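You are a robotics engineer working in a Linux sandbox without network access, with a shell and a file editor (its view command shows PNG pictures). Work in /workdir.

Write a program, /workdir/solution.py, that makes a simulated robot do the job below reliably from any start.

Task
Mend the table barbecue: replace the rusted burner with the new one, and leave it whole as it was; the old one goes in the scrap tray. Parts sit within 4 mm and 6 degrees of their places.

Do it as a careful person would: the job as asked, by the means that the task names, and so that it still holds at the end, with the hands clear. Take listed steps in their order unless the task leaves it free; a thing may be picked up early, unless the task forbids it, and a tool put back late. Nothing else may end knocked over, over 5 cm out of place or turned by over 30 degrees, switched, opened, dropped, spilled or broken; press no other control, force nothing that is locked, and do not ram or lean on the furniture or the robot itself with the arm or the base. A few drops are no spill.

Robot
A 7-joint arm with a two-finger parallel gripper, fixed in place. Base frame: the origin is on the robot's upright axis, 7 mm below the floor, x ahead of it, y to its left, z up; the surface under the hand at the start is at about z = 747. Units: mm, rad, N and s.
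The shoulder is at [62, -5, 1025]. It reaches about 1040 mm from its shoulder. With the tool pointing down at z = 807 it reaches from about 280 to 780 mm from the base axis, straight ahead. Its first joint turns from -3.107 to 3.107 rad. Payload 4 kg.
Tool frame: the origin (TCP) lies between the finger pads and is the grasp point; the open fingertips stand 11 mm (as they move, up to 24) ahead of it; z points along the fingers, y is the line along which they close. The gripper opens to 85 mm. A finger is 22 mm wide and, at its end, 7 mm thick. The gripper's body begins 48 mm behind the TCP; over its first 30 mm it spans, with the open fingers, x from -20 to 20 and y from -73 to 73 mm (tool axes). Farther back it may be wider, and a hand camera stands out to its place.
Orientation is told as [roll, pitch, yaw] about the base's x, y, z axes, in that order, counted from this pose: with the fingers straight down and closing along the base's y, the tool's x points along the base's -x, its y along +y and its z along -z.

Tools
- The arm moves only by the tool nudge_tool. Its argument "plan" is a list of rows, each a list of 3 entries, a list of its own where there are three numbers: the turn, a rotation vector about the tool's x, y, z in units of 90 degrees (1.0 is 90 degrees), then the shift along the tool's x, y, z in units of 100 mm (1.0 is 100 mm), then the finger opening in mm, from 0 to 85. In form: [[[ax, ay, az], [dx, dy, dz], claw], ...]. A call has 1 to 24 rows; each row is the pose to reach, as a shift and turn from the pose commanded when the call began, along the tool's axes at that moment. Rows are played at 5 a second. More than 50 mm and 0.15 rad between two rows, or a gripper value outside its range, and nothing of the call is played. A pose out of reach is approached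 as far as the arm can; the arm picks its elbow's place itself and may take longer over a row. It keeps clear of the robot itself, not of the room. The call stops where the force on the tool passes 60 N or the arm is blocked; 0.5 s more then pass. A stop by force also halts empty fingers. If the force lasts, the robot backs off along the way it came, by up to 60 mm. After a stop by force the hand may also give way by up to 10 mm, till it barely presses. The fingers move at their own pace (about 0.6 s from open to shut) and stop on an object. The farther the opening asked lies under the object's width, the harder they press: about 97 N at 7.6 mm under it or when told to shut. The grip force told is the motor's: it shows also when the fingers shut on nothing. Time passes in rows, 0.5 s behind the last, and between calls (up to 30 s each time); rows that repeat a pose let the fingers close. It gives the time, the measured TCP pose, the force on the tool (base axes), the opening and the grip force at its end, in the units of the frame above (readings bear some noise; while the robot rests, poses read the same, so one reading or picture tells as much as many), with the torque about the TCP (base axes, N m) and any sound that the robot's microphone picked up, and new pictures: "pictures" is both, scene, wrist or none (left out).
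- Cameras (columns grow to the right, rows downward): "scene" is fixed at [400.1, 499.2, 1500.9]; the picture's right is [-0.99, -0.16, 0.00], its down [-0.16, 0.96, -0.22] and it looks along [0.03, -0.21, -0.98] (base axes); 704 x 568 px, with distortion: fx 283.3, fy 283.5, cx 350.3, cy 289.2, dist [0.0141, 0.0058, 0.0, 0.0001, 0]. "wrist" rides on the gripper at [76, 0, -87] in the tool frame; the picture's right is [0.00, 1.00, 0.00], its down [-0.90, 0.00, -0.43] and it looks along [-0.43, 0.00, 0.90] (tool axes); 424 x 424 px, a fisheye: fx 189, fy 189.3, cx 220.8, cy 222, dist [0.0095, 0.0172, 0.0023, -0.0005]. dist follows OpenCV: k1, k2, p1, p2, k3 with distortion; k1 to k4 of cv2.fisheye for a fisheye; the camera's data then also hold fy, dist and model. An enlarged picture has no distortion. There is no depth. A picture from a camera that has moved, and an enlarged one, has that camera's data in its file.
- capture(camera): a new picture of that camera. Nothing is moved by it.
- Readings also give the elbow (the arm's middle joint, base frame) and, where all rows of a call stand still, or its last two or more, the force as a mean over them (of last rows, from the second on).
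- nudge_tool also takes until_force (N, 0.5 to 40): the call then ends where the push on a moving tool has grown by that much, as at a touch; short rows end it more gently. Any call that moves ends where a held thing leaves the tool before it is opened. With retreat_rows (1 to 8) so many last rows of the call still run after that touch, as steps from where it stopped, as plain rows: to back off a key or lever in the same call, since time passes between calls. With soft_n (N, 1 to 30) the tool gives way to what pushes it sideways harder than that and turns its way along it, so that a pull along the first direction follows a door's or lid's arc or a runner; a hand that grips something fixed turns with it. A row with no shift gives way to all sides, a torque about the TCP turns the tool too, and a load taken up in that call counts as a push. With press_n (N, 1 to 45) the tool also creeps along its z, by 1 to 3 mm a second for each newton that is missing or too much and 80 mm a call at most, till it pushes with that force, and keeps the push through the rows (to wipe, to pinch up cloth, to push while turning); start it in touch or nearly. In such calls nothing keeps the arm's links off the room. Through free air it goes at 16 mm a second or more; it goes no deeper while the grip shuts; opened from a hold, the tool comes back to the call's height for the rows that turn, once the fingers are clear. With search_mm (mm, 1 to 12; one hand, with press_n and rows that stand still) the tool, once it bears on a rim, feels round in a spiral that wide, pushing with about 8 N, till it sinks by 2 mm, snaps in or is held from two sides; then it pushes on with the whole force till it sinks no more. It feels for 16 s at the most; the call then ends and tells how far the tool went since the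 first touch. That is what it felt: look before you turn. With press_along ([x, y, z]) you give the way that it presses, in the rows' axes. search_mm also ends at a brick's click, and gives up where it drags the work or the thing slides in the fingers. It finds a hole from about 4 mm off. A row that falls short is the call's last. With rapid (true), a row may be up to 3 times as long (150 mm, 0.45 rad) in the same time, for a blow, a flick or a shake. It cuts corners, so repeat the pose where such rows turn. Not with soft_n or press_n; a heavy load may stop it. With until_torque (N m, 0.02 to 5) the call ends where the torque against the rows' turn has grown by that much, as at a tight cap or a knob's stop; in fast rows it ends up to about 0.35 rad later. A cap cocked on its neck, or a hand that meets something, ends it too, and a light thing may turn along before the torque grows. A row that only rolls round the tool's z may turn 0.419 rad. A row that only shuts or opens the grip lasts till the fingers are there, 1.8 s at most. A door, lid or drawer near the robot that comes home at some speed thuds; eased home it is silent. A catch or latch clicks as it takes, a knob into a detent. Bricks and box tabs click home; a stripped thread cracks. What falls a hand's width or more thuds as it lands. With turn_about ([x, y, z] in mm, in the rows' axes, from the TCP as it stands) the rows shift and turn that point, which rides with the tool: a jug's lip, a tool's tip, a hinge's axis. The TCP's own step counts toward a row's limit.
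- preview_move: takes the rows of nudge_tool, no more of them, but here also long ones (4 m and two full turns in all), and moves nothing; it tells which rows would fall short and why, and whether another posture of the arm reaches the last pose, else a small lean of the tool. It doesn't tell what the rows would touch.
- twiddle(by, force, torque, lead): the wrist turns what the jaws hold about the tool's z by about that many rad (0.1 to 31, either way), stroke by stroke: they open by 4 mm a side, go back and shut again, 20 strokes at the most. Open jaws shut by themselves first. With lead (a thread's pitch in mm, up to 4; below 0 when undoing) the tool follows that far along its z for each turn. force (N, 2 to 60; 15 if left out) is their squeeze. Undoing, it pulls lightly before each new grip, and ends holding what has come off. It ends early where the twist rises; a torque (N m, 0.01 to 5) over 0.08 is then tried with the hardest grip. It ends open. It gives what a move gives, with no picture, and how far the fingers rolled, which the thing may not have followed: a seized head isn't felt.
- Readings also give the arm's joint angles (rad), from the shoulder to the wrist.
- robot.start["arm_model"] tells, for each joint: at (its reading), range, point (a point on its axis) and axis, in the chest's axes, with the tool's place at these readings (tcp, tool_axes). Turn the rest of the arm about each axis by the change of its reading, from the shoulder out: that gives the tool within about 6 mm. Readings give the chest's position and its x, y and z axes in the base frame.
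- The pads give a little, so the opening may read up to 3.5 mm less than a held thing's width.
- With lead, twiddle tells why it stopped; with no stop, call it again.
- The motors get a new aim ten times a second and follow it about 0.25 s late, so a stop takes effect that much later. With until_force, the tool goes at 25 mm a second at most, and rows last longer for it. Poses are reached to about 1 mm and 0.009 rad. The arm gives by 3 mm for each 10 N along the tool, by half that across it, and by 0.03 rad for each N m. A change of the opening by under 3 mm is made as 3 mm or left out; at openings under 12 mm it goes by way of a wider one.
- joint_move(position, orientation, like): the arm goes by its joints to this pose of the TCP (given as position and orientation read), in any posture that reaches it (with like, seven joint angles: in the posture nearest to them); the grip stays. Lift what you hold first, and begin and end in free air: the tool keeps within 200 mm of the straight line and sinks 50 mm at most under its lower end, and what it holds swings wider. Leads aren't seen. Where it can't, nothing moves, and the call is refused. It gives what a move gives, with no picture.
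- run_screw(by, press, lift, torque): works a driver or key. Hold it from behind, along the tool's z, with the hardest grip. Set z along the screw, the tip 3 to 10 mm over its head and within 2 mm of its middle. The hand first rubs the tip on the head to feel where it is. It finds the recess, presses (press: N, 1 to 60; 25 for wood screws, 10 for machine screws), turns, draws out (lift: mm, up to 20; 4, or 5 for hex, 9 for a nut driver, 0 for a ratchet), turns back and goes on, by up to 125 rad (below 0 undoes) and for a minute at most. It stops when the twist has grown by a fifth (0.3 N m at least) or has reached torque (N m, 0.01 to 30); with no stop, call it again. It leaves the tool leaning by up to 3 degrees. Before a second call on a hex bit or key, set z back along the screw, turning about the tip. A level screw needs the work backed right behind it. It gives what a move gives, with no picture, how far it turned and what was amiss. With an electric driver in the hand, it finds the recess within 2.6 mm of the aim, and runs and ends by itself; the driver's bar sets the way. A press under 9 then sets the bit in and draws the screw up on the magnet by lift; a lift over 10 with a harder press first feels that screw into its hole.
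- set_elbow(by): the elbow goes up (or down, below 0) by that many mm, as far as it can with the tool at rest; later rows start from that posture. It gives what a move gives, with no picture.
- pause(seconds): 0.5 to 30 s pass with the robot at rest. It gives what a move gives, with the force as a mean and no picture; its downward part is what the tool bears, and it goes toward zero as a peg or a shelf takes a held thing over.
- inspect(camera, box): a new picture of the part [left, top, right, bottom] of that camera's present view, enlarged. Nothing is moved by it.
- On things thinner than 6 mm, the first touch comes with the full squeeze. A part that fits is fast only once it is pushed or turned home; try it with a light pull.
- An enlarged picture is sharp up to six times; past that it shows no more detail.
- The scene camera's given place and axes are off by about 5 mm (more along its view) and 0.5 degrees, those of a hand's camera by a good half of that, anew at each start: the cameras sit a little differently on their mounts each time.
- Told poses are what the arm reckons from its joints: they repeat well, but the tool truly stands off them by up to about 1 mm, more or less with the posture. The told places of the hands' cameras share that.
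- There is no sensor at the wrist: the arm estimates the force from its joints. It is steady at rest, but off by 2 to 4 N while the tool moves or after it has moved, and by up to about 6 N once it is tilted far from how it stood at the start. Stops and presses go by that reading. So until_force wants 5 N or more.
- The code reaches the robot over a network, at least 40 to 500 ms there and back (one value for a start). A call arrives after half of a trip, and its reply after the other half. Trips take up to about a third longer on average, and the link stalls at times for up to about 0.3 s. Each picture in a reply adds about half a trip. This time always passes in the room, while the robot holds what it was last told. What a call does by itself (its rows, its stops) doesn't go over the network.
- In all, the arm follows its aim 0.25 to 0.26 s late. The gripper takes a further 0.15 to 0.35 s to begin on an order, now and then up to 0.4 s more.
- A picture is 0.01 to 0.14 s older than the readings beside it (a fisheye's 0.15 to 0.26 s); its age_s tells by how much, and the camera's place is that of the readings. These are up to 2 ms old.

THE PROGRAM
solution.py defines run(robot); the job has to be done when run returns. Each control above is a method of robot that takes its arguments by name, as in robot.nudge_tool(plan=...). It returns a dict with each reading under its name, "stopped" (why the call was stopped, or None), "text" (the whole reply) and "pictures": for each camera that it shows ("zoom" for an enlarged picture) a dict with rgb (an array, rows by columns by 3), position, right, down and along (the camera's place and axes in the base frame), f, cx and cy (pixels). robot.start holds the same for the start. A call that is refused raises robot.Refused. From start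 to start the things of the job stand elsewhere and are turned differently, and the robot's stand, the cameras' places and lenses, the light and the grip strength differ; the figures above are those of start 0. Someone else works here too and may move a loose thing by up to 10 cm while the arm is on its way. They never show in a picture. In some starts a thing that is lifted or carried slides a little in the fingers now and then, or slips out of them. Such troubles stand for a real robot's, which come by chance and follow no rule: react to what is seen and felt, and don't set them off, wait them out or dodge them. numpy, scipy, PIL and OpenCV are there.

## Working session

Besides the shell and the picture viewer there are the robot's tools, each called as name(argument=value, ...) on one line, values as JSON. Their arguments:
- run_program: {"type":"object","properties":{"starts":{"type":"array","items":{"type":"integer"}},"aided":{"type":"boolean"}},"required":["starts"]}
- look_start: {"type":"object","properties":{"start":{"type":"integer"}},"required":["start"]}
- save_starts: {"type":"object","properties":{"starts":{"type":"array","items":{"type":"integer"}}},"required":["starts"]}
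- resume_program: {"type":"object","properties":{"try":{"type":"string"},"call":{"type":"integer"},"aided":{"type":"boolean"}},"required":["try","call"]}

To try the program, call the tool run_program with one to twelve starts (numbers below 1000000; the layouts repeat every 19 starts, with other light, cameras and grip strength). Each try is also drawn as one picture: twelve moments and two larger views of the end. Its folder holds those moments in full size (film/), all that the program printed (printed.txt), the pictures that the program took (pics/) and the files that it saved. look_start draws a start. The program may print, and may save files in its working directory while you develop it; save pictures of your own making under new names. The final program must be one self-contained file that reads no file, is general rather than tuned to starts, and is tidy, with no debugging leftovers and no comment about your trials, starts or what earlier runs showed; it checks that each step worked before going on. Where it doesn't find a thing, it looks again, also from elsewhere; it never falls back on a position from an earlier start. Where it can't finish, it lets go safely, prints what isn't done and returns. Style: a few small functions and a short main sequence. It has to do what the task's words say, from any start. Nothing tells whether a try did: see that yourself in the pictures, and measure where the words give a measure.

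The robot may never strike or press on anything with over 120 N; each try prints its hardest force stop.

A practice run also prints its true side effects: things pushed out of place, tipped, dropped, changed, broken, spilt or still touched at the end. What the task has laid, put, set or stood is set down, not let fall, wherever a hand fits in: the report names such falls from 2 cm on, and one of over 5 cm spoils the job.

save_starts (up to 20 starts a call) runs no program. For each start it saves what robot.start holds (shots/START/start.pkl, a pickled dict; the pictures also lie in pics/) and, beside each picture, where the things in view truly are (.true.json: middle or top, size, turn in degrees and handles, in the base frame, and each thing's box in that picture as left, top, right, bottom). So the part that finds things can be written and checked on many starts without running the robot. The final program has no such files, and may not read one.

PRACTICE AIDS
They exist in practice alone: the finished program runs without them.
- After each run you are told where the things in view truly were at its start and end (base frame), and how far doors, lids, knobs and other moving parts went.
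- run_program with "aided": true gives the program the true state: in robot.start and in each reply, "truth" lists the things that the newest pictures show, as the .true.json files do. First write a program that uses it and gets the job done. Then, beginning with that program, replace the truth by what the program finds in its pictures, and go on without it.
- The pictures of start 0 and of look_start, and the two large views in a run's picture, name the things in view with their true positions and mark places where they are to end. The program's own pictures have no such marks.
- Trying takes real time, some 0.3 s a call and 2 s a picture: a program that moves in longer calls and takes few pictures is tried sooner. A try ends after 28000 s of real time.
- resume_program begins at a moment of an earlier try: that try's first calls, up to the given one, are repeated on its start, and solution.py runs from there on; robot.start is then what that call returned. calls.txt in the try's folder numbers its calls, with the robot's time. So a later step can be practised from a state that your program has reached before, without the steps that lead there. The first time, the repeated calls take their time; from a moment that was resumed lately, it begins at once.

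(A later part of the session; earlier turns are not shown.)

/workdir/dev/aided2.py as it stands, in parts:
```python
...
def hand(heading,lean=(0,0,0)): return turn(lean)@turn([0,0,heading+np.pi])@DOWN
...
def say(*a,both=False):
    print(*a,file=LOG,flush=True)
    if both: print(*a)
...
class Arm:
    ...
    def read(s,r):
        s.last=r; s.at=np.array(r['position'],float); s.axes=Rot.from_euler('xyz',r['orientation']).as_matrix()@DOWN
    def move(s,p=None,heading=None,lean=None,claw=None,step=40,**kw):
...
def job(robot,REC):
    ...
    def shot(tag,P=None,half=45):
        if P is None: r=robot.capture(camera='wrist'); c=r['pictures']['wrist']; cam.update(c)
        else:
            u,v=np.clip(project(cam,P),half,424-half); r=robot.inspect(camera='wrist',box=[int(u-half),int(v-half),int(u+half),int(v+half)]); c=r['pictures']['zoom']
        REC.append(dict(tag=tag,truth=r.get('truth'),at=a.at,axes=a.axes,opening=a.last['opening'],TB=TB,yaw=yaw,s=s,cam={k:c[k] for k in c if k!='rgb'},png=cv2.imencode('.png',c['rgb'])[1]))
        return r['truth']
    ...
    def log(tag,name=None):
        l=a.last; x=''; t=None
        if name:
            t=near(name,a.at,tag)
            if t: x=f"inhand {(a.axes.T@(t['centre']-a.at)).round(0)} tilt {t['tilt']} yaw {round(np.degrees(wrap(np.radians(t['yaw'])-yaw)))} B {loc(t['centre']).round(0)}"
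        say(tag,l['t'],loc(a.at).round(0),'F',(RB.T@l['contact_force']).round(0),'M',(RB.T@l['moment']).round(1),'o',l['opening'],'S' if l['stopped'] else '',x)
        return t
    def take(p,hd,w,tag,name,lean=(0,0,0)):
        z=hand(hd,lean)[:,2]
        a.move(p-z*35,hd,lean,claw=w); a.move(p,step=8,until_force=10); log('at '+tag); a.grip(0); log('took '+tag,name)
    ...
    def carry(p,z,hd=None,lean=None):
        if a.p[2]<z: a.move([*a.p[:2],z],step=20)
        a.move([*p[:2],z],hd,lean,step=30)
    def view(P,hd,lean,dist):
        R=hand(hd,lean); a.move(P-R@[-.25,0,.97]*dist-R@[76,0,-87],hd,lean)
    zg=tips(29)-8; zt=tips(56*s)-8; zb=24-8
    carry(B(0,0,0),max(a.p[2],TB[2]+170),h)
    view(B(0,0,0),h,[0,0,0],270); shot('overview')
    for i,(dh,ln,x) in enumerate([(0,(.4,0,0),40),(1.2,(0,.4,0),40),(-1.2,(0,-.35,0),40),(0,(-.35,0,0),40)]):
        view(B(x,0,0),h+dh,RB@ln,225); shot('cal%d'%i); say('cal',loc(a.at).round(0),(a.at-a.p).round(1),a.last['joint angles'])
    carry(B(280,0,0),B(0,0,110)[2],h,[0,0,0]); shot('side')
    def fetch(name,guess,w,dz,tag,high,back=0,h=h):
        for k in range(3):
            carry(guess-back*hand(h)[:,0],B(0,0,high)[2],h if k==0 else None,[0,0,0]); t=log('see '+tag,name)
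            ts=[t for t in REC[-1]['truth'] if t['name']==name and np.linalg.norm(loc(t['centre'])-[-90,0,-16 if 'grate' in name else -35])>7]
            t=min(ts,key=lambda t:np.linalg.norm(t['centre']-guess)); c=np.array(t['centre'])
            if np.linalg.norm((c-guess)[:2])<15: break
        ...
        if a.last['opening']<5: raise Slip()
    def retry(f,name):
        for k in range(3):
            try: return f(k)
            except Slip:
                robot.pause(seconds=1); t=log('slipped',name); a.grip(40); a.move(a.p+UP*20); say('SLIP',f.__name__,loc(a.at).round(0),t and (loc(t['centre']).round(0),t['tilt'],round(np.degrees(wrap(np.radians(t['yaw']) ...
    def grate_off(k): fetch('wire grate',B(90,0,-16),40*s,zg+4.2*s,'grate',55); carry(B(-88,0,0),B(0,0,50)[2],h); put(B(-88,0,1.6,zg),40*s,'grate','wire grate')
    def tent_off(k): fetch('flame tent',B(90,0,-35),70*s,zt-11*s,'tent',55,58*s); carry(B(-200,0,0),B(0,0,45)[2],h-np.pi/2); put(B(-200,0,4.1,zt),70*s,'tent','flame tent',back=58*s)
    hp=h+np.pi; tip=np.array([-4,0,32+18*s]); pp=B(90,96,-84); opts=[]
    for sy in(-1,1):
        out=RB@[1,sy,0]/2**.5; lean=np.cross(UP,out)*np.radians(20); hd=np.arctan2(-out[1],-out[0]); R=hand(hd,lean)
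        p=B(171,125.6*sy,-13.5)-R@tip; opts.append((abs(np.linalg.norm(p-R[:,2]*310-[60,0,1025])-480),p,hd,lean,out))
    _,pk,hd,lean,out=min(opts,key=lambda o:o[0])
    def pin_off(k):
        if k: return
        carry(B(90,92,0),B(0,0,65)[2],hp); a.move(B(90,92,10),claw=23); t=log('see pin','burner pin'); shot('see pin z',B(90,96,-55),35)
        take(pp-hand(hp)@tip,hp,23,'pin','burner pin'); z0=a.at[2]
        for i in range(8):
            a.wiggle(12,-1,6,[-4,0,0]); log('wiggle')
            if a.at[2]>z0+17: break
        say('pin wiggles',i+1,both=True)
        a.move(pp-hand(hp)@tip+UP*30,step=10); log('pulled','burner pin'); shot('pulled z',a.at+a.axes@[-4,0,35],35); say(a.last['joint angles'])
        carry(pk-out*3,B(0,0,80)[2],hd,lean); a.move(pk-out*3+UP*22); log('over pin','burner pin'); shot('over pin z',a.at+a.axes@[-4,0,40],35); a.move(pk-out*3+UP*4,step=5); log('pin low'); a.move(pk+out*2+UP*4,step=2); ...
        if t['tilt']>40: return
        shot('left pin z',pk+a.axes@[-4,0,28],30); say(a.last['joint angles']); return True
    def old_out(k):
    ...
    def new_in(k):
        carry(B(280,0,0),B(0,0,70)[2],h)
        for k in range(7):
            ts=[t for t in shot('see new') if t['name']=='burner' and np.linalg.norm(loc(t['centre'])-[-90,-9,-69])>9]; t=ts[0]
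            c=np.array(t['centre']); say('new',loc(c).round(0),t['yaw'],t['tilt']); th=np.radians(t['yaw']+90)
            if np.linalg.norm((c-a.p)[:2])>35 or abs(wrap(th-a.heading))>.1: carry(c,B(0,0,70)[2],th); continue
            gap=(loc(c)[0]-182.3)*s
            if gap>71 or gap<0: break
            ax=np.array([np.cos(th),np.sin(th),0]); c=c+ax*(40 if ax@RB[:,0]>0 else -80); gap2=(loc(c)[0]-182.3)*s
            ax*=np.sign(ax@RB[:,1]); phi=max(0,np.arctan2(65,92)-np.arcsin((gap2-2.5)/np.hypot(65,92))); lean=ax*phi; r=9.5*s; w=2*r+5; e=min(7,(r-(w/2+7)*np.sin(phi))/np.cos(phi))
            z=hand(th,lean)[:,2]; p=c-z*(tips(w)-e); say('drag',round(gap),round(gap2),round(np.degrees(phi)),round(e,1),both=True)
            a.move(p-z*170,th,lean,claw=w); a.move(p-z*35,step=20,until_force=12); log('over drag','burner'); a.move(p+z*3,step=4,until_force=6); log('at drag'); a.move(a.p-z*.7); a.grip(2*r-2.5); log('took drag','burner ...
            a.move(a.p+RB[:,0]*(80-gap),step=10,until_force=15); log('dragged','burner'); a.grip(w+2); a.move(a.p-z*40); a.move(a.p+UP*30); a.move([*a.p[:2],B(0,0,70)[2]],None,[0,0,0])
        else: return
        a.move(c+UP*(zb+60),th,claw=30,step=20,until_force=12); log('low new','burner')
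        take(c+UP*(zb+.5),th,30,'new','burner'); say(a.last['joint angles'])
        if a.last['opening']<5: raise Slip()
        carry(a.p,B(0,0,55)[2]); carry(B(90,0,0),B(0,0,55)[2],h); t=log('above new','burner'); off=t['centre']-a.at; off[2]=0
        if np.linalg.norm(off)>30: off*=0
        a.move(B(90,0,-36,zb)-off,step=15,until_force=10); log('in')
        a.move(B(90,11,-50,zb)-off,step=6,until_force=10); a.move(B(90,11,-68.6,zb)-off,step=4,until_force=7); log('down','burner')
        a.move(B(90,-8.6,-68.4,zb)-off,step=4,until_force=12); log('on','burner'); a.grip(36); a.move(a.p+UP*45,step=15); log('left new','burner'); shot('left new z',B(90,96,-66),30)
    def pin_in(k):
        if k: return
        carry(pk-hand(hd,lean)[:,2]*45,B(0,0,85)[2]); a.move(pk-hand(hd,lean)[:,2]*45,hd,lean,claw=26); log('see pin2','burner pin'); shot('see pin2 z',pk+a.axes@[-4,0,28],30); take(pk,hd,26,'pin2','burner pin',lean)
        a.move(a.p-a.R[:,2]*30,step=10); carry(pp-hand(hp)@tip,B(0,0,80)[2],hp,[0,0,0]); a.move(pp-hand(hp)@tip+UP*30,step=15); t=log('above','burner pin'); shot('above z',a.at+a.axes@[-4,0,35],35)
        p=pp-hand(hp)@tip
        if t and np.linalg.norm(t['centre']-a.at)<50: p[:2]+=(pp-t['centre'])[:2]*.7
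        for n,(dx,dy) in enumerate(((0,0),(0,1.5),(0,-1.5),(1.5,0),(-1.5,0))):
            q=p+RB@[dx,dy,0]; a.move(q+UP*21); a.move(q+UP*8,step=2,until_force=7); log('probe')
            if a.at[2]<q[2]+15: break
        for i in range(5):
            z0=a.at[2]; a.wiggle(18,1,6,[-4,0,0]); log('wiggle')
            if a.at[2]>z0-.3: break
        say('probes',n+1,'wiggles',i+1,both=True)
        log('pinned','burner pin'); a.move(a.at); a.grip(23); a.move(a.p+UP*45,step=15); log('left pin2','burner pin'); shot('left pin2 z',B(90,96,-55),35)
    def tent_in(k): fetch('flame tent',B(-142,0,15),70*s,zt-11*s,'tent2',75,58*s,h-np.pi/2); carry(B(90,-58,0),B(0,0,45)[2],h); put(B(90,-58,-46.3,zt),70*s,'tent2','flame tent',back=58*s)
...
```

run_program(starts=[0,1,3,5,7,9], aided=true)

```text
start 0: the program ran to its end; ended at 265 s after 180 calls; force stops 0; side effects: none; picture: runs/019_start0/film.png
truly, at the start (base frame, mm): burner middle [190.0, 583.0, 802.0], turned -45.0 degrees; burner middle [415.0, 409.0, 756.0], turned -42.0 degrees; flame tent middle [196.0, 589.0, 833.0], turned -45.0 degrees; flame tent middle [312.0, 473.0, 833.0], turned -45.0 degrees; wire grate middle [196.0, 589.0, 851.0], turned -45.0 degrees; wire grate middle [312.0, 473.0, 851.0], turned -45.0 degrees; scrap top [517.0, 252.0, 751.0], turned -33.0 degrees; scrap tray middle [517.0, 252.0, 764.0], turned -33.0 degrees; second barbecue dial middle [209.0, 370.0, 803.0], turned to 0.0 degrees (shut 0.0, open 90.0); table barbecue middle [250.0, 527.0, 806.0], turned -45.0 degrees
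truly, at the end (base frame, mm): burner middle [308.0, 467.0, 802.0], turned -45.0 degrees; flame tent middle [196.0, 588.0, 833.0], turned -45.0 degrees; flame tent middle [313.0, 472.0, 833.0], turned -45.0 degrees; wire grate middle [196.0, 588.0, 851.0], turned -45.0 degrees; wire grate middle [313.0, 472.0, 851.0], turned -45.0 degrees; burner pin middle [268.0, 257.0, 753.0], turned 168.0 degrees; rusted burner middle [518.0, 251.0, 760.0], turned -33.0 degrees; scrap top [517.0, 252.0, 751.0], turned -33.0 degrees; second barbecue dial middle [209.0, 369.0, 803.0], turned to 0.0 degrees (shut 0.0, open 90.0); table barbecue middle [250.0, 526.0, 806.0], turned -45.0 degrees; first barbecue dial middle [93.0, 486.0, 803.0], turned to 0.0 degrees (shut 0.0, open 90.0); scrap tray middle [517.0, 252.0, 764.0], turned -33.0 degrees; leaflet middle [689.0, 586.0, 876.0], turned -46.0 degrees
truly, parts that move: second barbecue dial turns from 0 (shut) to 90 (open) degrees: 0 at the start, 0 to 0 on the way, 0 at the end; first barbecue dial turns from 0 (shut) to 90 (open) degrees: 0 at the start, 0 to 0 on the way, 0 at the end
pin wiggles 1
parked 90
STOP 120.9 stopped in row 4: the held thing left the tool; the commanded pose is 
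SLIP old_out [90.  1. 77.] (array([100.,   3., -69.]), 8, -7)
drag 33 37 17 3.5
END burner[ 91  -8 -69]0 tent[ 91   0 -35]0 grate[ 91   0 -16]0 pin[ 222 -201 -123]90 burner[ 420  -12 -115]0 barbecue[  1  -7 -65]0 tray[ 419  -12 -111]0

start 1: the program crashed; ended at 18 s after 12 calls; force stops 0; side effects: none; picture: runs/019_start1/film.png
truly, at the start (base frame, mm): burner middle [206.0, 633.0, 805.0], turned -46.0 degrees; burner middle [477.0, 389.0, 754.0], turned -49.0 degrees; flame tent middle [212.0, 639.0, 838.0], turned -46.0 degrees; flame tent middle [338.0, 511.0, 838.0], turned -46.0 degrees; wire grate middle [212.0, 639.0, 858.0], turned -46.0 degrees; wire grate middle [338.0, 511.0, 858.0], turned -46.0 degrees; scrap top [554.0, 273.0, 748.0], turned -41.0 degrees; second barbecue dial middle [225.0, 400.0, 806.0], turned to 0.0 degrees (shut 0.0, open 90.0); scrap tray middle [554.0, 273.0, 763.0], turned -41.0 degrees; table barbecue middle [271.0, 570.0, 809.0], turned -46.0 degrees; first barbecue dial middle [99.0, 528.0, 806.0], turned to 0.0 degrees (shut 0.0, open 90.0)
truly, at the end (base frame, mm): burner middle [477.0, 389.0, 754.0], turned -49.0 degrees; flame tent middle [212.0, 639.0, 838.0], turned -46.0 degrees; flame tent middle [338.0, 511.0, 838.0], turned -46.0 degrees; wire grate middle [212.0, 639.0, 858.0], turned -46.0 degrees; wire grate middle [338.0, 511.0, 858.0], turned -46.0 degrees; scrap top [554.0, 273.0, 748.0], turned -41.0 degrees; table barbecue middle [271.0, 570.0, 809.0], turned -46.0 degrees; second barbecue dial middle [225.0, 400.0, 806.0], turned to 0.0 degrees (shut 0.0, open 90.0); first barbecue dial middle [99.0, 528.0, 806.0], turned to 0.0 degrees (shut 0.0, open 90.0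)
truly, parts that move: second barbecue dial turns from 0 (shut) to 90 (open) degrees: 0 at the start, 0 to 0 on the way, 0 at the end; first barbecue dial turns from 0 (shut) to 90 (open) degrees: 0 at the start, 0 to 0 on the way, 0 at the end
Traceback (most recent call last):
  File "solution.py", line 60, in run
    try: job(robot,REC)
         ~~~^^^^^^^^^^^
  File "solution.py", line 106, in job
    carry(B(280,0,0),B(0,0,110)[2],h,[0,0,0]); shot('side')
    ~~~~~^^^^^^^^^^^^^^^^^^^^^^^^^^^^^^^^^^^^
  File "solution.py", line 98, in carry
    a.move([*p[:2],z],hd,lean,step=30)
    ~~~~~~^^^^^^^^^^^^^^^^^^^^^^^^^^^^
  File "solution.py", line 33, in move
    s.read(s.robot.nudge_tool(plan=rows,pictures='none',**kw))
           ~~~~~~~~~~~~~~~~~~^^^^^^^^^^^^^^^^^^^^^^^^^^^^^^^^
Refused: row 1 steps farther than a row can; nothing moved

start 3: the program crashed; ended at 19 s after 12 calls; force stops 0; side effects: none; picture: runs/019_start3/film.png
truly, at the start (base frame, mm): burner middle [496.0, 405.0, 754.0], turned 129.0 degrees; flame tent middle [241.0, 642.0, 839.0], turned -49.0 degrees; flame tent middle [361.0, 506.0, 839.0], turned -49.0 degrees; wire grate middle [241.0, 642.0, 859.0], turned -49.0 degrees; wire grate middle [361.0, 506.0, 859.0], turned -49.0 degrees; scrap top [562.0, 267.0, 748.0], turned -39.0 degrees; second barbecue dial middle [241.0, 400.0, 806.0], turned to 0.0 degrees (shut 0.0, open 90.0); table barbecue middle [296.0, 570.0, 809.0], turned -49.0 degrees; first barbecue dial middle [121.0, 536.0, 806.0], turned to 0.0 degrees (shut 0.0, open 90.0)
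truly, at the end (base frame, mm): burner middle [496.0, 405.0, 754.0], turned 129.0 degrees; flame tent middle [241.0, 642.0, 839.0], turned -49.0 degrees; flame tent middle [361.0, 506.0, 839.0], turned -49.0 degrees; wire grate middle [241.0, 642.0, 859.0], turned -49.0 degrees; wire grate middle [361.0, 506.0, 859.0], turned -49.0 degrees; scrap top [562.0, 267.0, 748.0], turned -39.0 degrees; table barbecue middle [296.0, 570.0, 809.0], turned -49.0 degrees; second barbecue dial middle [241.0, 400.0, 806.0], turned to 0.0 degrees (shut 0.0, open 90.0)
truly, parts that move: second barbecue dial turns from 0 (shut) to 90 (open) degrees: 0 at the start, 0 to 0 on the way, 0 at the end; first barbecue dial turns from 0 (shut) to 90 (open) degrees: 0 at the start, 0 to 0 on the way, 0 at the end
Traceback (most recent call last):
  File "solution.py", line 60, in run
    try: job(robot,REC)
         ~~~^^^^^^^^^^^
  File "solution.py", line 106, in job
    carry(B(280,0,0),B(0,0,110)[2],h,[0,0,0]); shot('side')
    ~~~~~^^^^^^^^^^^^^^^^^^^^^^^^^^^^^^^^^^^^
  File "solution.py", line 98, in carry
    a.move([*p[:2],z],hd,lean,step=30)
    ~~~~~~^^^^^^^^^^^^^^^^^^^^^^^^^^^^
  File "solution.py", line 33, in move
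    s.read(s.robot.nudge_tool(plan=rows,pictures='none',**kw))
           ~~~~~~~~~~~~~~~~~~^^^^^^^^^^^^^^^^^^^^^^^^^^^^^^^^
Refused: row 1 steps farther than a row can; nothing moved

start 5: the program ran to its end; ended at 205 s after 162 calls; force stops 0; side effects: none; picture: runs/019_start5/film.png
truly, at the start (base frame, mm): burner middle [365.0, 325.0, 759.0], turned -56.0 degrees; flame tent middle [163.0, 611.0, 843.0], turned -52.0 degrees; flame tent middle [274.0, 472.0, 843.0], turned -52.0 degrees; wire grate middle [163.0, 611.0, 862.0], turned -52.0 degrees; wire grate middle [274.0, 472.0, 862.0], turned -52.0 degrees; scrap top [495.0, 244.0, 754.0], turned -42.0 degrees; first barbecue dial middle [40.0, 514.0, 811.0], turned to 0.0 degrees (shut 0.0, open 90.0); second barbecue dial middle [151.0, 375.0, 811.0], turned to 0.0 degrees (shut 0.0, open 90.0)
truly, at the end (base frame, mm): burner middle [267.0, 466.0, 810.0], turned -52.0 degrees; flame tent middle [163.0, 611.0, 843.0], turned -52.0 degrees; flame tent middle [275.0, 473.0, 843.0], turned -52.0 degrees; wire grate middle [163.0, 611.0, 862.0], turned -52.0 degrees; wire grate middle [273.0, 472.0, 862.0], turned -52.0 degrees; burner pin middle [217.0, 269.0, 757.0], turned 169.0 degrees; rusted burner middle [496.0, 243.0, 763.0], turned -42.0 degrees; scrap top [495.0, 244.0, 754.0], turned -42.0 degrees; table barbecue middle [214.0, 538.0, 814.0], turned -52.0 degrees; scrap tray middle [495.0, 244.0, 768.0], turned -42.0 degrees; leaflet middle [678.0, 498.0, 888.0], turned -58.0 degrees
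truly, parts that move: first barbecue dial turns from 0 (shut) to 90 (open) degrees: 0 at the start, 0 to 0 on the way, 0 at the end; second barbecue dial turns from 0 (shut) to 90 (open) degrees: 0 at the start, 0 to 0 on the way, 0 at the end
SLID tent [-1.  3.  0.] 3
pin wiggles 1
parked 90
STOP 184.9 stopped in row 4: the held thing left the tool; the commanded pose is 
SLIP grate_in [ 8. -0. 70.] (array([-47.,   1.,  -2.]), 0, 0)
MOVED grate2 [-47.   1.  -2.] 0
END burner[ 90  -9 -68]0 tent[ 89   2 -35]0 grate[ 89   0 -16]0 pin[ 215 -171 -121]90 burner[ 409   33 -115]0 barbecue[  0  -6 -64]0 tray[ 408   33 -110]0

start 7: the program ran to its end; ended at 342 s after 199 calls; force stops 0; side effects: none; picture: runs/019_start7/film.png
truly, at the start (base frame, mm): burner middle [450.0, 294.0, 806.0], turned -93.0 degrees; burner middle [503.0, -15.0, 756.0], turned -98.0 degrees; flame tent middle [459.0, 293.0, 839.0], turned -93.0 degrees; flame tent middle [450.0, 116.0, 839.0], turned -93.0 degrees; wire grate middle [459.0, 293.0, 858.0], turned -93.0 degrees; wire grate middle [450.0, 116.0, 858.0], turned -93.0 degrees; scrap top [452.0, -153.0, 750.0], turned -80.0 degrees; first barbecue dial middle [303.0, 301.0, 807.0], turned to 0.0 degrees (shut 0.0, open 90.0); second barbecue dial middle [294.0, 123.0, 807.0], turned to 0.0 degrees (shut 0.0, open 90.0); table barbecue middle [449.0, 205.0, 810.0], turned -93.0 degrees
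truly, at the end (base frame, mm): burner middle [450.0, 294.0, 806.0], turned -93.0 degrees; burner middle [441.0, 117.0, 806.0], turned -93.0 degrees; flame tent middle [459.0, 293.0, 839.0], turned -93.0 degrees; flame tent middle [451.0, 115.0, 839.0], turned -93.0 degrees; wire grate middle [459.0, 293.0, 858.0], turned -93.0 degrees; wire grate middle [450.0, 116.0, 858.0], turned -93.0 degrees; burner pin middle [636.0, -11.0, 753.0], turned -126.0 degrees; rusted burner middle [448.0, -172.0, 760.0], turned -84.0 degrees; scrap top [447.0, -173.0, 750.0], turned -83.0 degrees; second barbecue dial middle [294.0, 123.0, 807.0], turned to 0.0 degrees (shut 0.0, open 90.0); table barbecue middle [449.0, 205.0, 810.0], turned -93.0 degrees; first barbecue dial middle [303.0, 301.0, 807.0], turned to 0.0 degrees (shut 0.0, open 90.0); scrap tray middle [447.0, -173.0, 764.0], turned -83.0 degrees
truly, parts that move: first barbecue dial turns from 0 (shut) to 90 (open) degrees: 0 at the start, 0 to 0 on the way, 0 at the end; second barbecue dial turns from 0 (shut) to 90 (open) degrees: 0 at the start, 0 to 0 on the way, 0 at the end
pin wiggles 1
parked 90
drag 37 40 16 4.4
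SLIP new_in [262.  60. -81.] (array([ 210.,  -25., -119.]), 0, -2)
drag 28 29 21 2.7
END burner[ 89  -9 -68]0 tent[ 91   1 -35]0 grate[ 90   0 -16]0 pin[ 208  195 -122]90 burner[ 381   13 -115]0 barbecue[  0  -6 -64]0 tray[ 382   12 -111]0

start 9: the program crashed; ended at 20 s after 13 calls; force stops 0; side effects: none; picture: runs/019_start9/film.png
truly, at the start (base frame, mm): burner middle [677.0, -140.0, 807.0], turned -131.0 degrees; burner middle [408.0, -357.0, 753.0], turned -125.0 degrees; flame tent middle [684.0, -146.0, 842.0], turned -131.0 degrees; flame tent middle [559.0, -288.0, 842.0], turned -131.0 degrees; wire grate middle [684.0, -146.0, 862.0], turned -131.0 degrees; wire grate middle [559.0, -288.0, 862.0], turned -131.0 degrees; scrap top [349.0, -481.0, 747.0], turned -129.0 degrees; second barbecue dial middle [434.0, -179.0, 808.0], turned to 0.0 degrees (shut 0.0, open 90.0); scrap tray middle [349.0, -481.0, 762.0], turned -129.0 degrees; table barbecue middle [617.0, -213.0, 811.0], turned -131.0 degrees
truly, at the end (base frame, mm): burner middle [677.0, -140.0, 807.0], turned -131.0 degrees; burner middle [408.0, -357.0, 753.0], turned -125.0 degrees; flame tent middle [684.0, -146.0, 842.0], turned -131.0 degrees; flame tent middle [559.0, -288.0, 842.0], turned -131.0 degrees; wire grate middle [684.0, -146.0, 862.0], turned -131.0 degrees; wire grate middle [559.0, -288.0, 862.0], turned -131.0 degrees; scrap top [349.0, -481.0, 747.0], turned -129.0 degrees; table barbecue middle [617.0, -213.0, 811.0], turned -131.0 degrees; second barbecue dial middle [434.0, -179.0, 808.0], turned to 0.0 degrees (shut 0.0, open 90.0); first barbecue dial middle [558.0, -36.0, 808.0], turned to 0.0 degrees (shut 0.0,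 open 90.0); leaflet middle [671.0, -634.0, 875.0], turned -125.0 degrees; scrap tray middle [349.0, -481.0, 762.0], turned -129.0 degrees
truly, parts that move: second barbecue dial turns from 0 (shut) to 90 (open) degrees: 0 at the start, 0 to 0 on the way, 0 at the end; first barbecue dial turns from 0 (shut) to 90 (open) degrees: 0 at the start, 0 to 0 on the way, 0 at the end
Traceback (most recent call last):
  File "solution.py", line 60, in run
    try: job(robot,REC)
         ~~~^^^^^^^^^^^
  File "solution.py", line 106, in job
    carry(B(280,0,0),B(0,0,110)[2],h,[0,0,0]); shot('side')
    ~~~~~^^^^^^^^^^^^^^^^^^^^^^^^^^^^^^^^^^^^
  File "solution.py", line 98, in carry
    a.move([*p[:2],z],hd,lean,step=30)
    ~~~~~~^^^^^^^^^^^^^^^^^^^^^^^^^^^^
  File "solution.py", line 33, in move
    s.read(s.robot.nudge_tool(plan=rows,pictures='none',**kw))
           ~~~~~~~~~~~~~~~~~~^^^^^^^^^^^^^^^^^^^^^^^^^^^^^^^^
Refused: row 1 steps farther than a row can; nothing moved
```

```bash
cd /workdir; for i in 0 5 7; do grep "pulled\|over pin\|^pin \|relaxed\|left pin" runs/019_start$i/log.txt | cut -c1-150; done; grep -A28 "^tray" runs/019_start7/log.txt | cut -c1-150 | head -36; grep "tent" runs/019_start5/log.txt | cut -c1-150; tail -2 runs/019_start1/log.txt; python3 dev/rec.py 019_start0,019_start5,019_start7 "pulled z,over pin,over pin z,left pin" 6 .75
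```

```text
pin wiggles 1
pulled 88.1 [91. 91.  2.] F [-0.  0. -1.] M [ 0.1 -0.  -0.1] o 12.9  inhand [-5. -1. 29.] tilt 0 yaw 0 B [ 92.  97. -30.]
over pin 96.3 [ 178. -133.   62.] F [-1.  1. -1.] M [-0.  -0.2  0.2] o 12.9  inhand [-5.  1. 29.] tilt 20 yaw -135 B [ 175. -128.   30.]
pin low 98.7 [ 178. -133.   42.] F [-1.  0. -2.] M [ 0.2 -0.1 -0.1] o 12.9  
pin out 100.1 [ 182. -137.   42.] F [-1. -0. -2.] M [0.1 0.1 0.1] o 12.9  
pin down 101.7 [ 181. -137.   39.] F [-4. -1.  6.] M [-0.1  0.  -0. ] o 12.9  
relaxed 102.7 [ 181. -137.   39.] F [-2.  1. -1.] M [-0.1 -0.1 -0. ] o 12.9  
left pin 105.4 [ 193. -149.   86.] F [-1. -0. -2.] M [ 0.1 -0.1 -0. ] o 22.7  inhand [-115.  -15.  161.] tilt 90 yaw -147 B [ 222. -201. -123.]
pin wiggles 1
pulled 78.7 [90. 92. -4.] F [ 0. -1.  1.] M [0.1 0.2 0.1] o 13.9  inhand [-4.  0. 29.] tilt 0 yaw 1 B [ 90.  97. -33.]
over pin 85.9 [ 178. -133.   58.] F [-1. -1.  1.] M [ 0.1 -0.1 -0.1] o 13.9  inhand [-4.  2. 28.] tilt 21 yaw -135 B [ 175. -127.   30.]
pin low 87.4 [ 178. -134.   39.] F [-0. -0.  0.] M [-0.  0. -0.] o 13.9  
pin out 88.9 [ 182. -136.   39.] F [-2. -0.  1.] M [-0.1  0.3  0.1] o 13.9  
pin down 90.3 [ 181. -136.   35.] F [-1. -2.  6.] M [0.1 0.5 0.2] o 13.9  
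relaxed 91.0 [ 181. -136.   36.] F [ 1. -1.  2.] M [0.  0.3 0.2] o 13.9  
left pin 93.5 [ 192. -147.   79.] F [-0. -1. -1.] M [ 0.1 -0.  -0. ] o 22.8  inhand [-99.  -2. 175.] tilt 90 yaw -139 B [ 215. -171. -121.]
pin wiggles 1
pulled 103.9 [90. 92. -3.] F [2. 0. 1.] M [0.1 0.3 0.2] o 14.0  inhand [-5.  1. 29.] tilt 1 yaw 17 B [ 90.  97. -33.]
over pin 110.8 [178. 133.  58.] F [-0. -0. -0.] M [ 0.  -0.1 -0. ] o 14.0  inhand [-5.  0. 30.] tilt 20 yaw -30 B [174. 130.  28.]
pin low 113.8 [178. 133.  40.] F [1. 0. 1.] M [0.2 0.1 0.1] o 14.0  
pin out 115.2 [180. 136.  40.] F [-3. -1.  1.] M [ 0.1 -0.  -0.1] o 14.0  
pin down 117.0 [180. 136.  37.] F [-3. -1.  8.] M [-0.1  0.3  0. ] o 14.0  
relaxed 118.1 [179. 136.  37.] F [-1.  0.  2.] M [-0.   0.2  0.1] o 14.0  
left pin 121.7 [191. 147.  80.] F [ 1.  1. -1.] M [-0.   0.2 -0.1] o 23.1  inhand [-109.   23.  172.] tilt 90 yaw -33 B [ 208.  195. -122.]
tray [ 361.   16. -111.] -80.0
tray [ 361.   16. -111.] -80.0
over old 155.4 [361.  16. -54.] F [-1. -1. -2.] M [ 0.2 -0.   0.1] o 18.7  inhand [-0. -0. 16.] tilt 0 yaw 13 B [361.  15. -70.]
put old 159.6 [361.  17. -98.] F [-0. -0.  1.] M [ 0.3 -0.   0.2] o 18.7  
left old 162.7 [361.  17. -54.] F [-1.  1. -2.] M [ 0.  -0.1 -0.1] o 35.6  inhand [ 0.  0. 60.] tilt 0 yaw 13 B [ 361.   17. -115.]
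new [ 219.   60. -119.] -98.0 0
new [ 219.   60. -119.] -98.0 0
drag 37 40 16 4.4
over drag 178.0 [238.  99. -66.] F [-1.  1.  1.] M [-0.  -0.2  0.1] o 23.7  inhand [-39.   0.  54.] tilt 0 yaw -5 B [ 219.   60. -119.]
at drag 181.9 [ 228.  101. -101.] F [-0. -0.  2.] M [ 0.  -0.   0.1] o 23.7 S 
took drag 184.6 [ 228.  100. -100.] F [-1.  0.  1.] M [ 0.2 -0.1  0.1] o 20.3  inhand [-40.  -0.  19.] tilt 0 yaw -5 B [ 219.   60. -119.]
dragged 188.1 [273. 100. -99.] F [-1.  1.  2.] M [-0.  -0.2  0.3] o 20.3  inhand [-40.  -1.  20.] tilt 0 yaw -5 B [ 263.   61. -119.]
new [ 262.   60. -119.] -98.0 0
new [ 262.   60. -119.] -98.0 0
low new 203.8 [262.  60. -42.] F [1. 1. 0.] M [-0.2 -0.   0.1] o 30.4  inhand [-1. -0. 76.] tilt 0 yaw -5 B [ 262.   60. -119.]
at new 207.9 [ 262.   60. -102.] F [1. 0. 1.] M [0.1 0.2 0.2] o 30.4  
took new 209.5 [ 262.   59. -102.] F [1. 1. 1.] M [-0.   0.1  0.2] o 0.0  inhand [-88. -43.  17.] tilt 0 yaw -2 B [ 210.  -25. -119.]
[0.136, 0.728, 0.401, 1.871, -0.457, 0.637, 0.41]
slipped 209.5 [ 262.   59. -102.] F [1. 1. 1.] M [-0.   0.1  0.2] o 0.0  inhand [-88. -43.  17.] tilt 0 yaw -2 B [ 210.  -25. -119.]
SLIP new_in [262.  60. -81.] (array([ 210.,  -25., -119.]), 0, -2)
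new [ 210.  -25. -119.] -95.0 0
new [ 210.  -25. -119.] -95.0 0
drag 28 29 21 2.7
over drag 231.9 [232.  14. -66.] F [2. 1. 0.] M [0.2 0.2 0.1] o 23.9  inhand [-40.   0.  56.] tilt 0 yaw -2 B [ 210.  -25. -119.]
at drag 235.7 [ 219.   14. -100.] F [-1.  0.  2.] M [-0.  -0.2  0.1] o 23.9 S 
took drag 238.5 [ 219.   15. -100.] F [0. 1. 1.] M [ 0.  -0.   0.1] o 20.3  inhand [-40.   0.  20.] tilt 0 yaw -2 B [ 210.  -25. -119.]
dragged 242.2 [273.  15. -99.] F [-1.  0.  1.] M [ 0.1 -0.1  0.1] o 20.3  inhand [-40.  -0.  21.] tilt 0 yaw -2 B [ 263.  -25. -119.]
new [ 262.  -24. -119.] -95.0 0
new [ 262.  -24. -119.] -95.0 0
low new 257.8 [262. -25. -42.] F [ 0.  1. -0.] M [-0.1  0.   0.1] o 30.4  inhand [ 1. -0. 76.] tilt 0 yaw -2 B [ 262.  -24. -119.]
see tent 37.1 [ 90. -59.  55.] F [-1. -1.  0.] M [-0.  -0.2 -0. ] o 39.6  inhand [59.  0. 90.] tilt 0 yaw 0 B [ 90.   0. -35.]
at tent 40.6 [ 89. -58. -34.] F [-1.  1.  1.] M [-0.2 -0.1 -0. ] o 69.5  
took tent 42.6 [ 89. -57. -34.] F [-2. -0.  1.] M [-0.2 -0.2 -0. ] o 55.9  inhand [57. -0.  1.] tilt 0 yaw 0 B [ 90.   0. -35.]
over tent 48.4 [-200.    0.   34.] F [-1.  1. -2.] M [-0.3  0.2 -0.1] o 55.9  inhand [55. -1.  4.] tilt 3 yaw -90 B [-145.    1.   31.]
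SLID tent [-1.  3.  0.] 3
put tent 51.0 [-196.   -1.   19.] F [-1.  0. -3.] M [-0.1  0.1  0.1] o 55.9 S 
left tent 53.6 [-197.   -1.   65.] F [0. 0. 1.] M [-0.1  0.   0.1] o 70.0  inhand [56. -1. 49.] tilt 0 yaw -90 B [-141.   -0.   16.]
see tent2 156.5 [-199.   -1.   74.] F [0. 1. 1.] M [-0.3  0.1  0. ] o 36.4  inhand [58. -1. 58.] tilt 0 yaw -90 B [-141.   -0.   16.]
at tent2 159.7 [-198.    0.   17.] F [ 0. -0.  1.] M [-0.1  0.1  0. ] o 69.2  
took tent2 161.4 [-198.    0.   18.] F [2. 2. 5.] M [-0.5  0.3  0.1] o 55.9  inhand [56. -1.  2.] tilt 0 yaw -90 B [-141.    1.   16.]
over tent2 170.4 [ 90. -57. -16.] F [-1. -0. -2.] M [-0.4 -0.1  0.2] o 55.9  inhand [59. -0.  2.] tilt 1 yaw 0 B [ 89.   2. -18.]
put tent2 172.5 [ 90. -58. -33.] F [ 0. -1. -0.] M [-0.3 -0.1  0.2] o 55.9 S 
left tent2 175.1 [ 90. -57.  13.] F [-1. -2. -0.] M [ 0.1 -0.1  0. ] o 70.0  inhand [59. -0. 48.] tilt 0 yaw 0 B [ 89.   2. -35.]
cal [-22.  -6. 116.] [ 0.5  0.1 -0.3] [1.52, 1.049, 0.688, 0.438, -0.262, 1.885, -1.59]
cal [  1.   3. 120.] [-26.3   6.9  -6. ] [1.292, 1.105, 0.178, 0.206, -0.007, 2.04, -1.187]
```

View /workdir/pics/a.png

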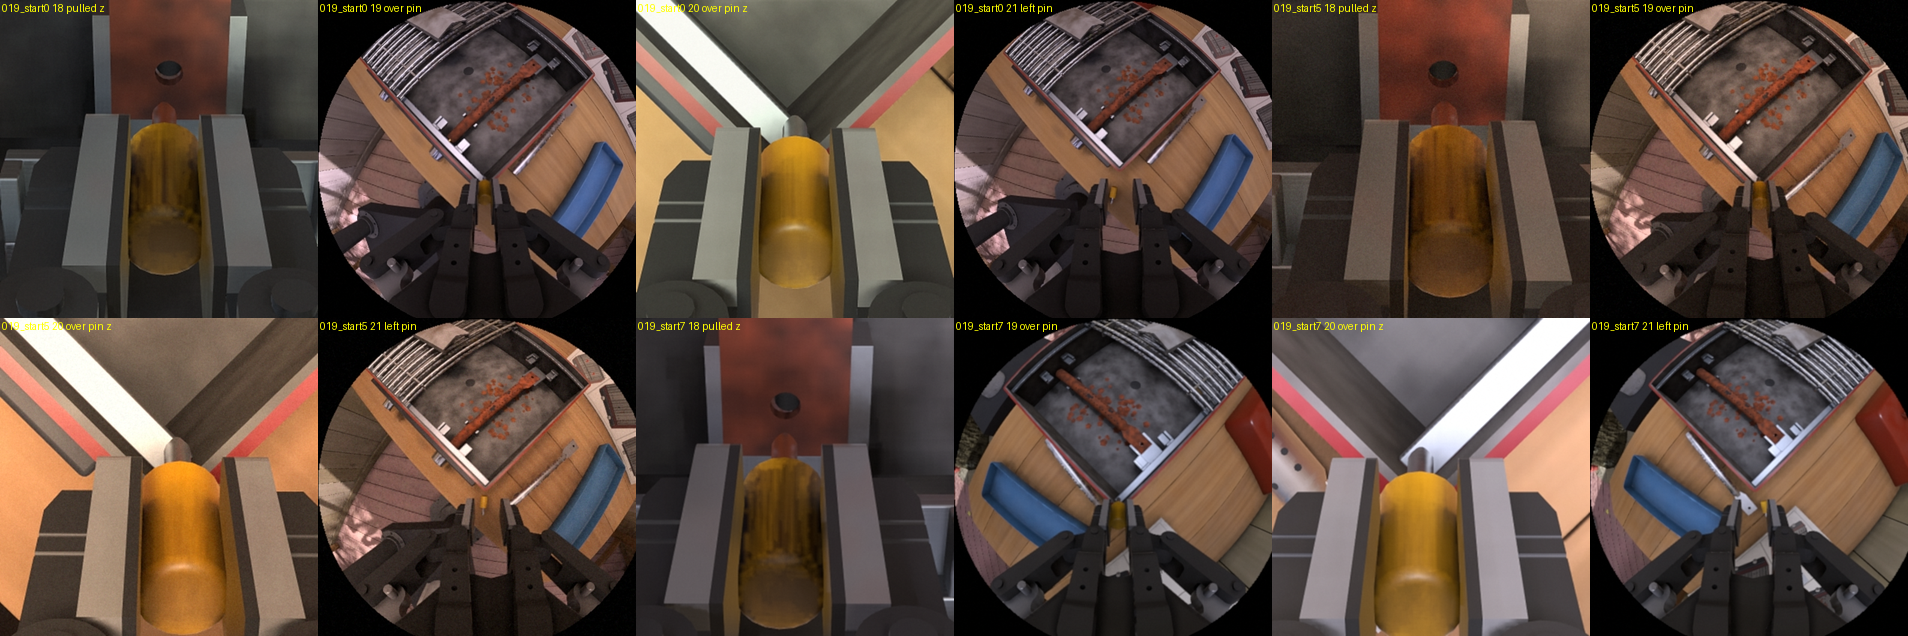

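```bash
cd /workdir && python3 - <<'E'
s=open('dev/aided2.py').read()
s=s.replace("R=hand(hd,lean); a.move(P-R@[-.25,0,.97]*dist-R@[76,0,-87],hd,lean)","R=hand(hd,lean); p=P-R@[-.25,0,.97]*dist-R@[76,0,-87]\n        while np.linalg.norm(p-R[:,2]*310-[60,0,1025])>705: p[:2]+=(AXIS-p)[:2]*.01\n        a.move(p,hd,lean)")
s=s.replace("[(0,(.4,0,0),40),(1.2,(0,.4,0),40),(-1.2,(0,-.35,0),40),(0,(-.35,0,0),40)]","[(0,(.4,0,0),20),(1.3,(.1,.4,0),20),(-1.3,(.1,-.4,0),20)]")
s=s.replace("hp=h+np.pi; tip=np.array([-4,0,32+18*s])","hp=h; tip=np.array([4,0,32+18*s])").replace("[-4,0,0]","[4,0,0]").replace("[-4,0,35]","[4,0,35]").replace("[-4,0,28]","[4,0,28]").replace("[-4,0,40]","[4,0,40]")
s=s.replace("for sy in(-1,1):","for sy in(-1,):").replace("np.radians(20); hd=np.arctan2(-out[1],-out[0])","np.radians(7); hd=h").replace("B(171,125.6*sy,-13.5)","B(173.3,127.9*sy,-13.9)")
s=s.replace("a.move(B(90,92,10),claw=23)","a.move(B(90,30,10),claw=23)").replace("a.move(pk-out*3+UP*22); log('over pin'","a.move(pk-out*2+UP*22); log('over pin'").replace("a.move(pk-out*3+UP*4,step=5)","a.move(pk-out*2+UP*4,step=5)")
s=s.replace("take(pp-hand(hp)@tip,hp,23,'pin','burner pin'); z0","a.move(B(90,92,10)); take(pp-hand(hp)@tip,hp,23,'pin','burner pin'); z0")
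s=s.replace("log('see pin2','burner pin');","t=log('see pin2','burner pin'); say('still',t['tilt'],both=True);")
s=s.replace("carry(pp-hand(hp)@tip,B(0,0,80)[2],hp,[0,0,0]); a.move(pp-hand(hp)@tip+UP*30,step=15); t=log('above','burner pin');","carry(pp-hand(hp)@tip,B(0,0,65)[2],hp,[0,0,0]); log('high','burner pin'); shot('high z',a.at+a.axes@[4,0,35],35); a.move(pp-hand(hp)@tip+UP*30,step=15); t=log('above','burner pin');")
s=s.replace("a.move(a.p+UP*45,step=15); log('left pin2'","a.move(a.p+UP*45,step=15); a.move(B(90,30,20)); log('left pin2'")
s=s.replace("if gap>71 or gap<0","if gap>68.5 or gap<0").replace("(80-gap)","(73-gap)")
open('dev/aided2.py','w').write(s); open('solution.py','w').write(s)
E
python3 -m py_compile solution.py
```

```text
(no output)
```

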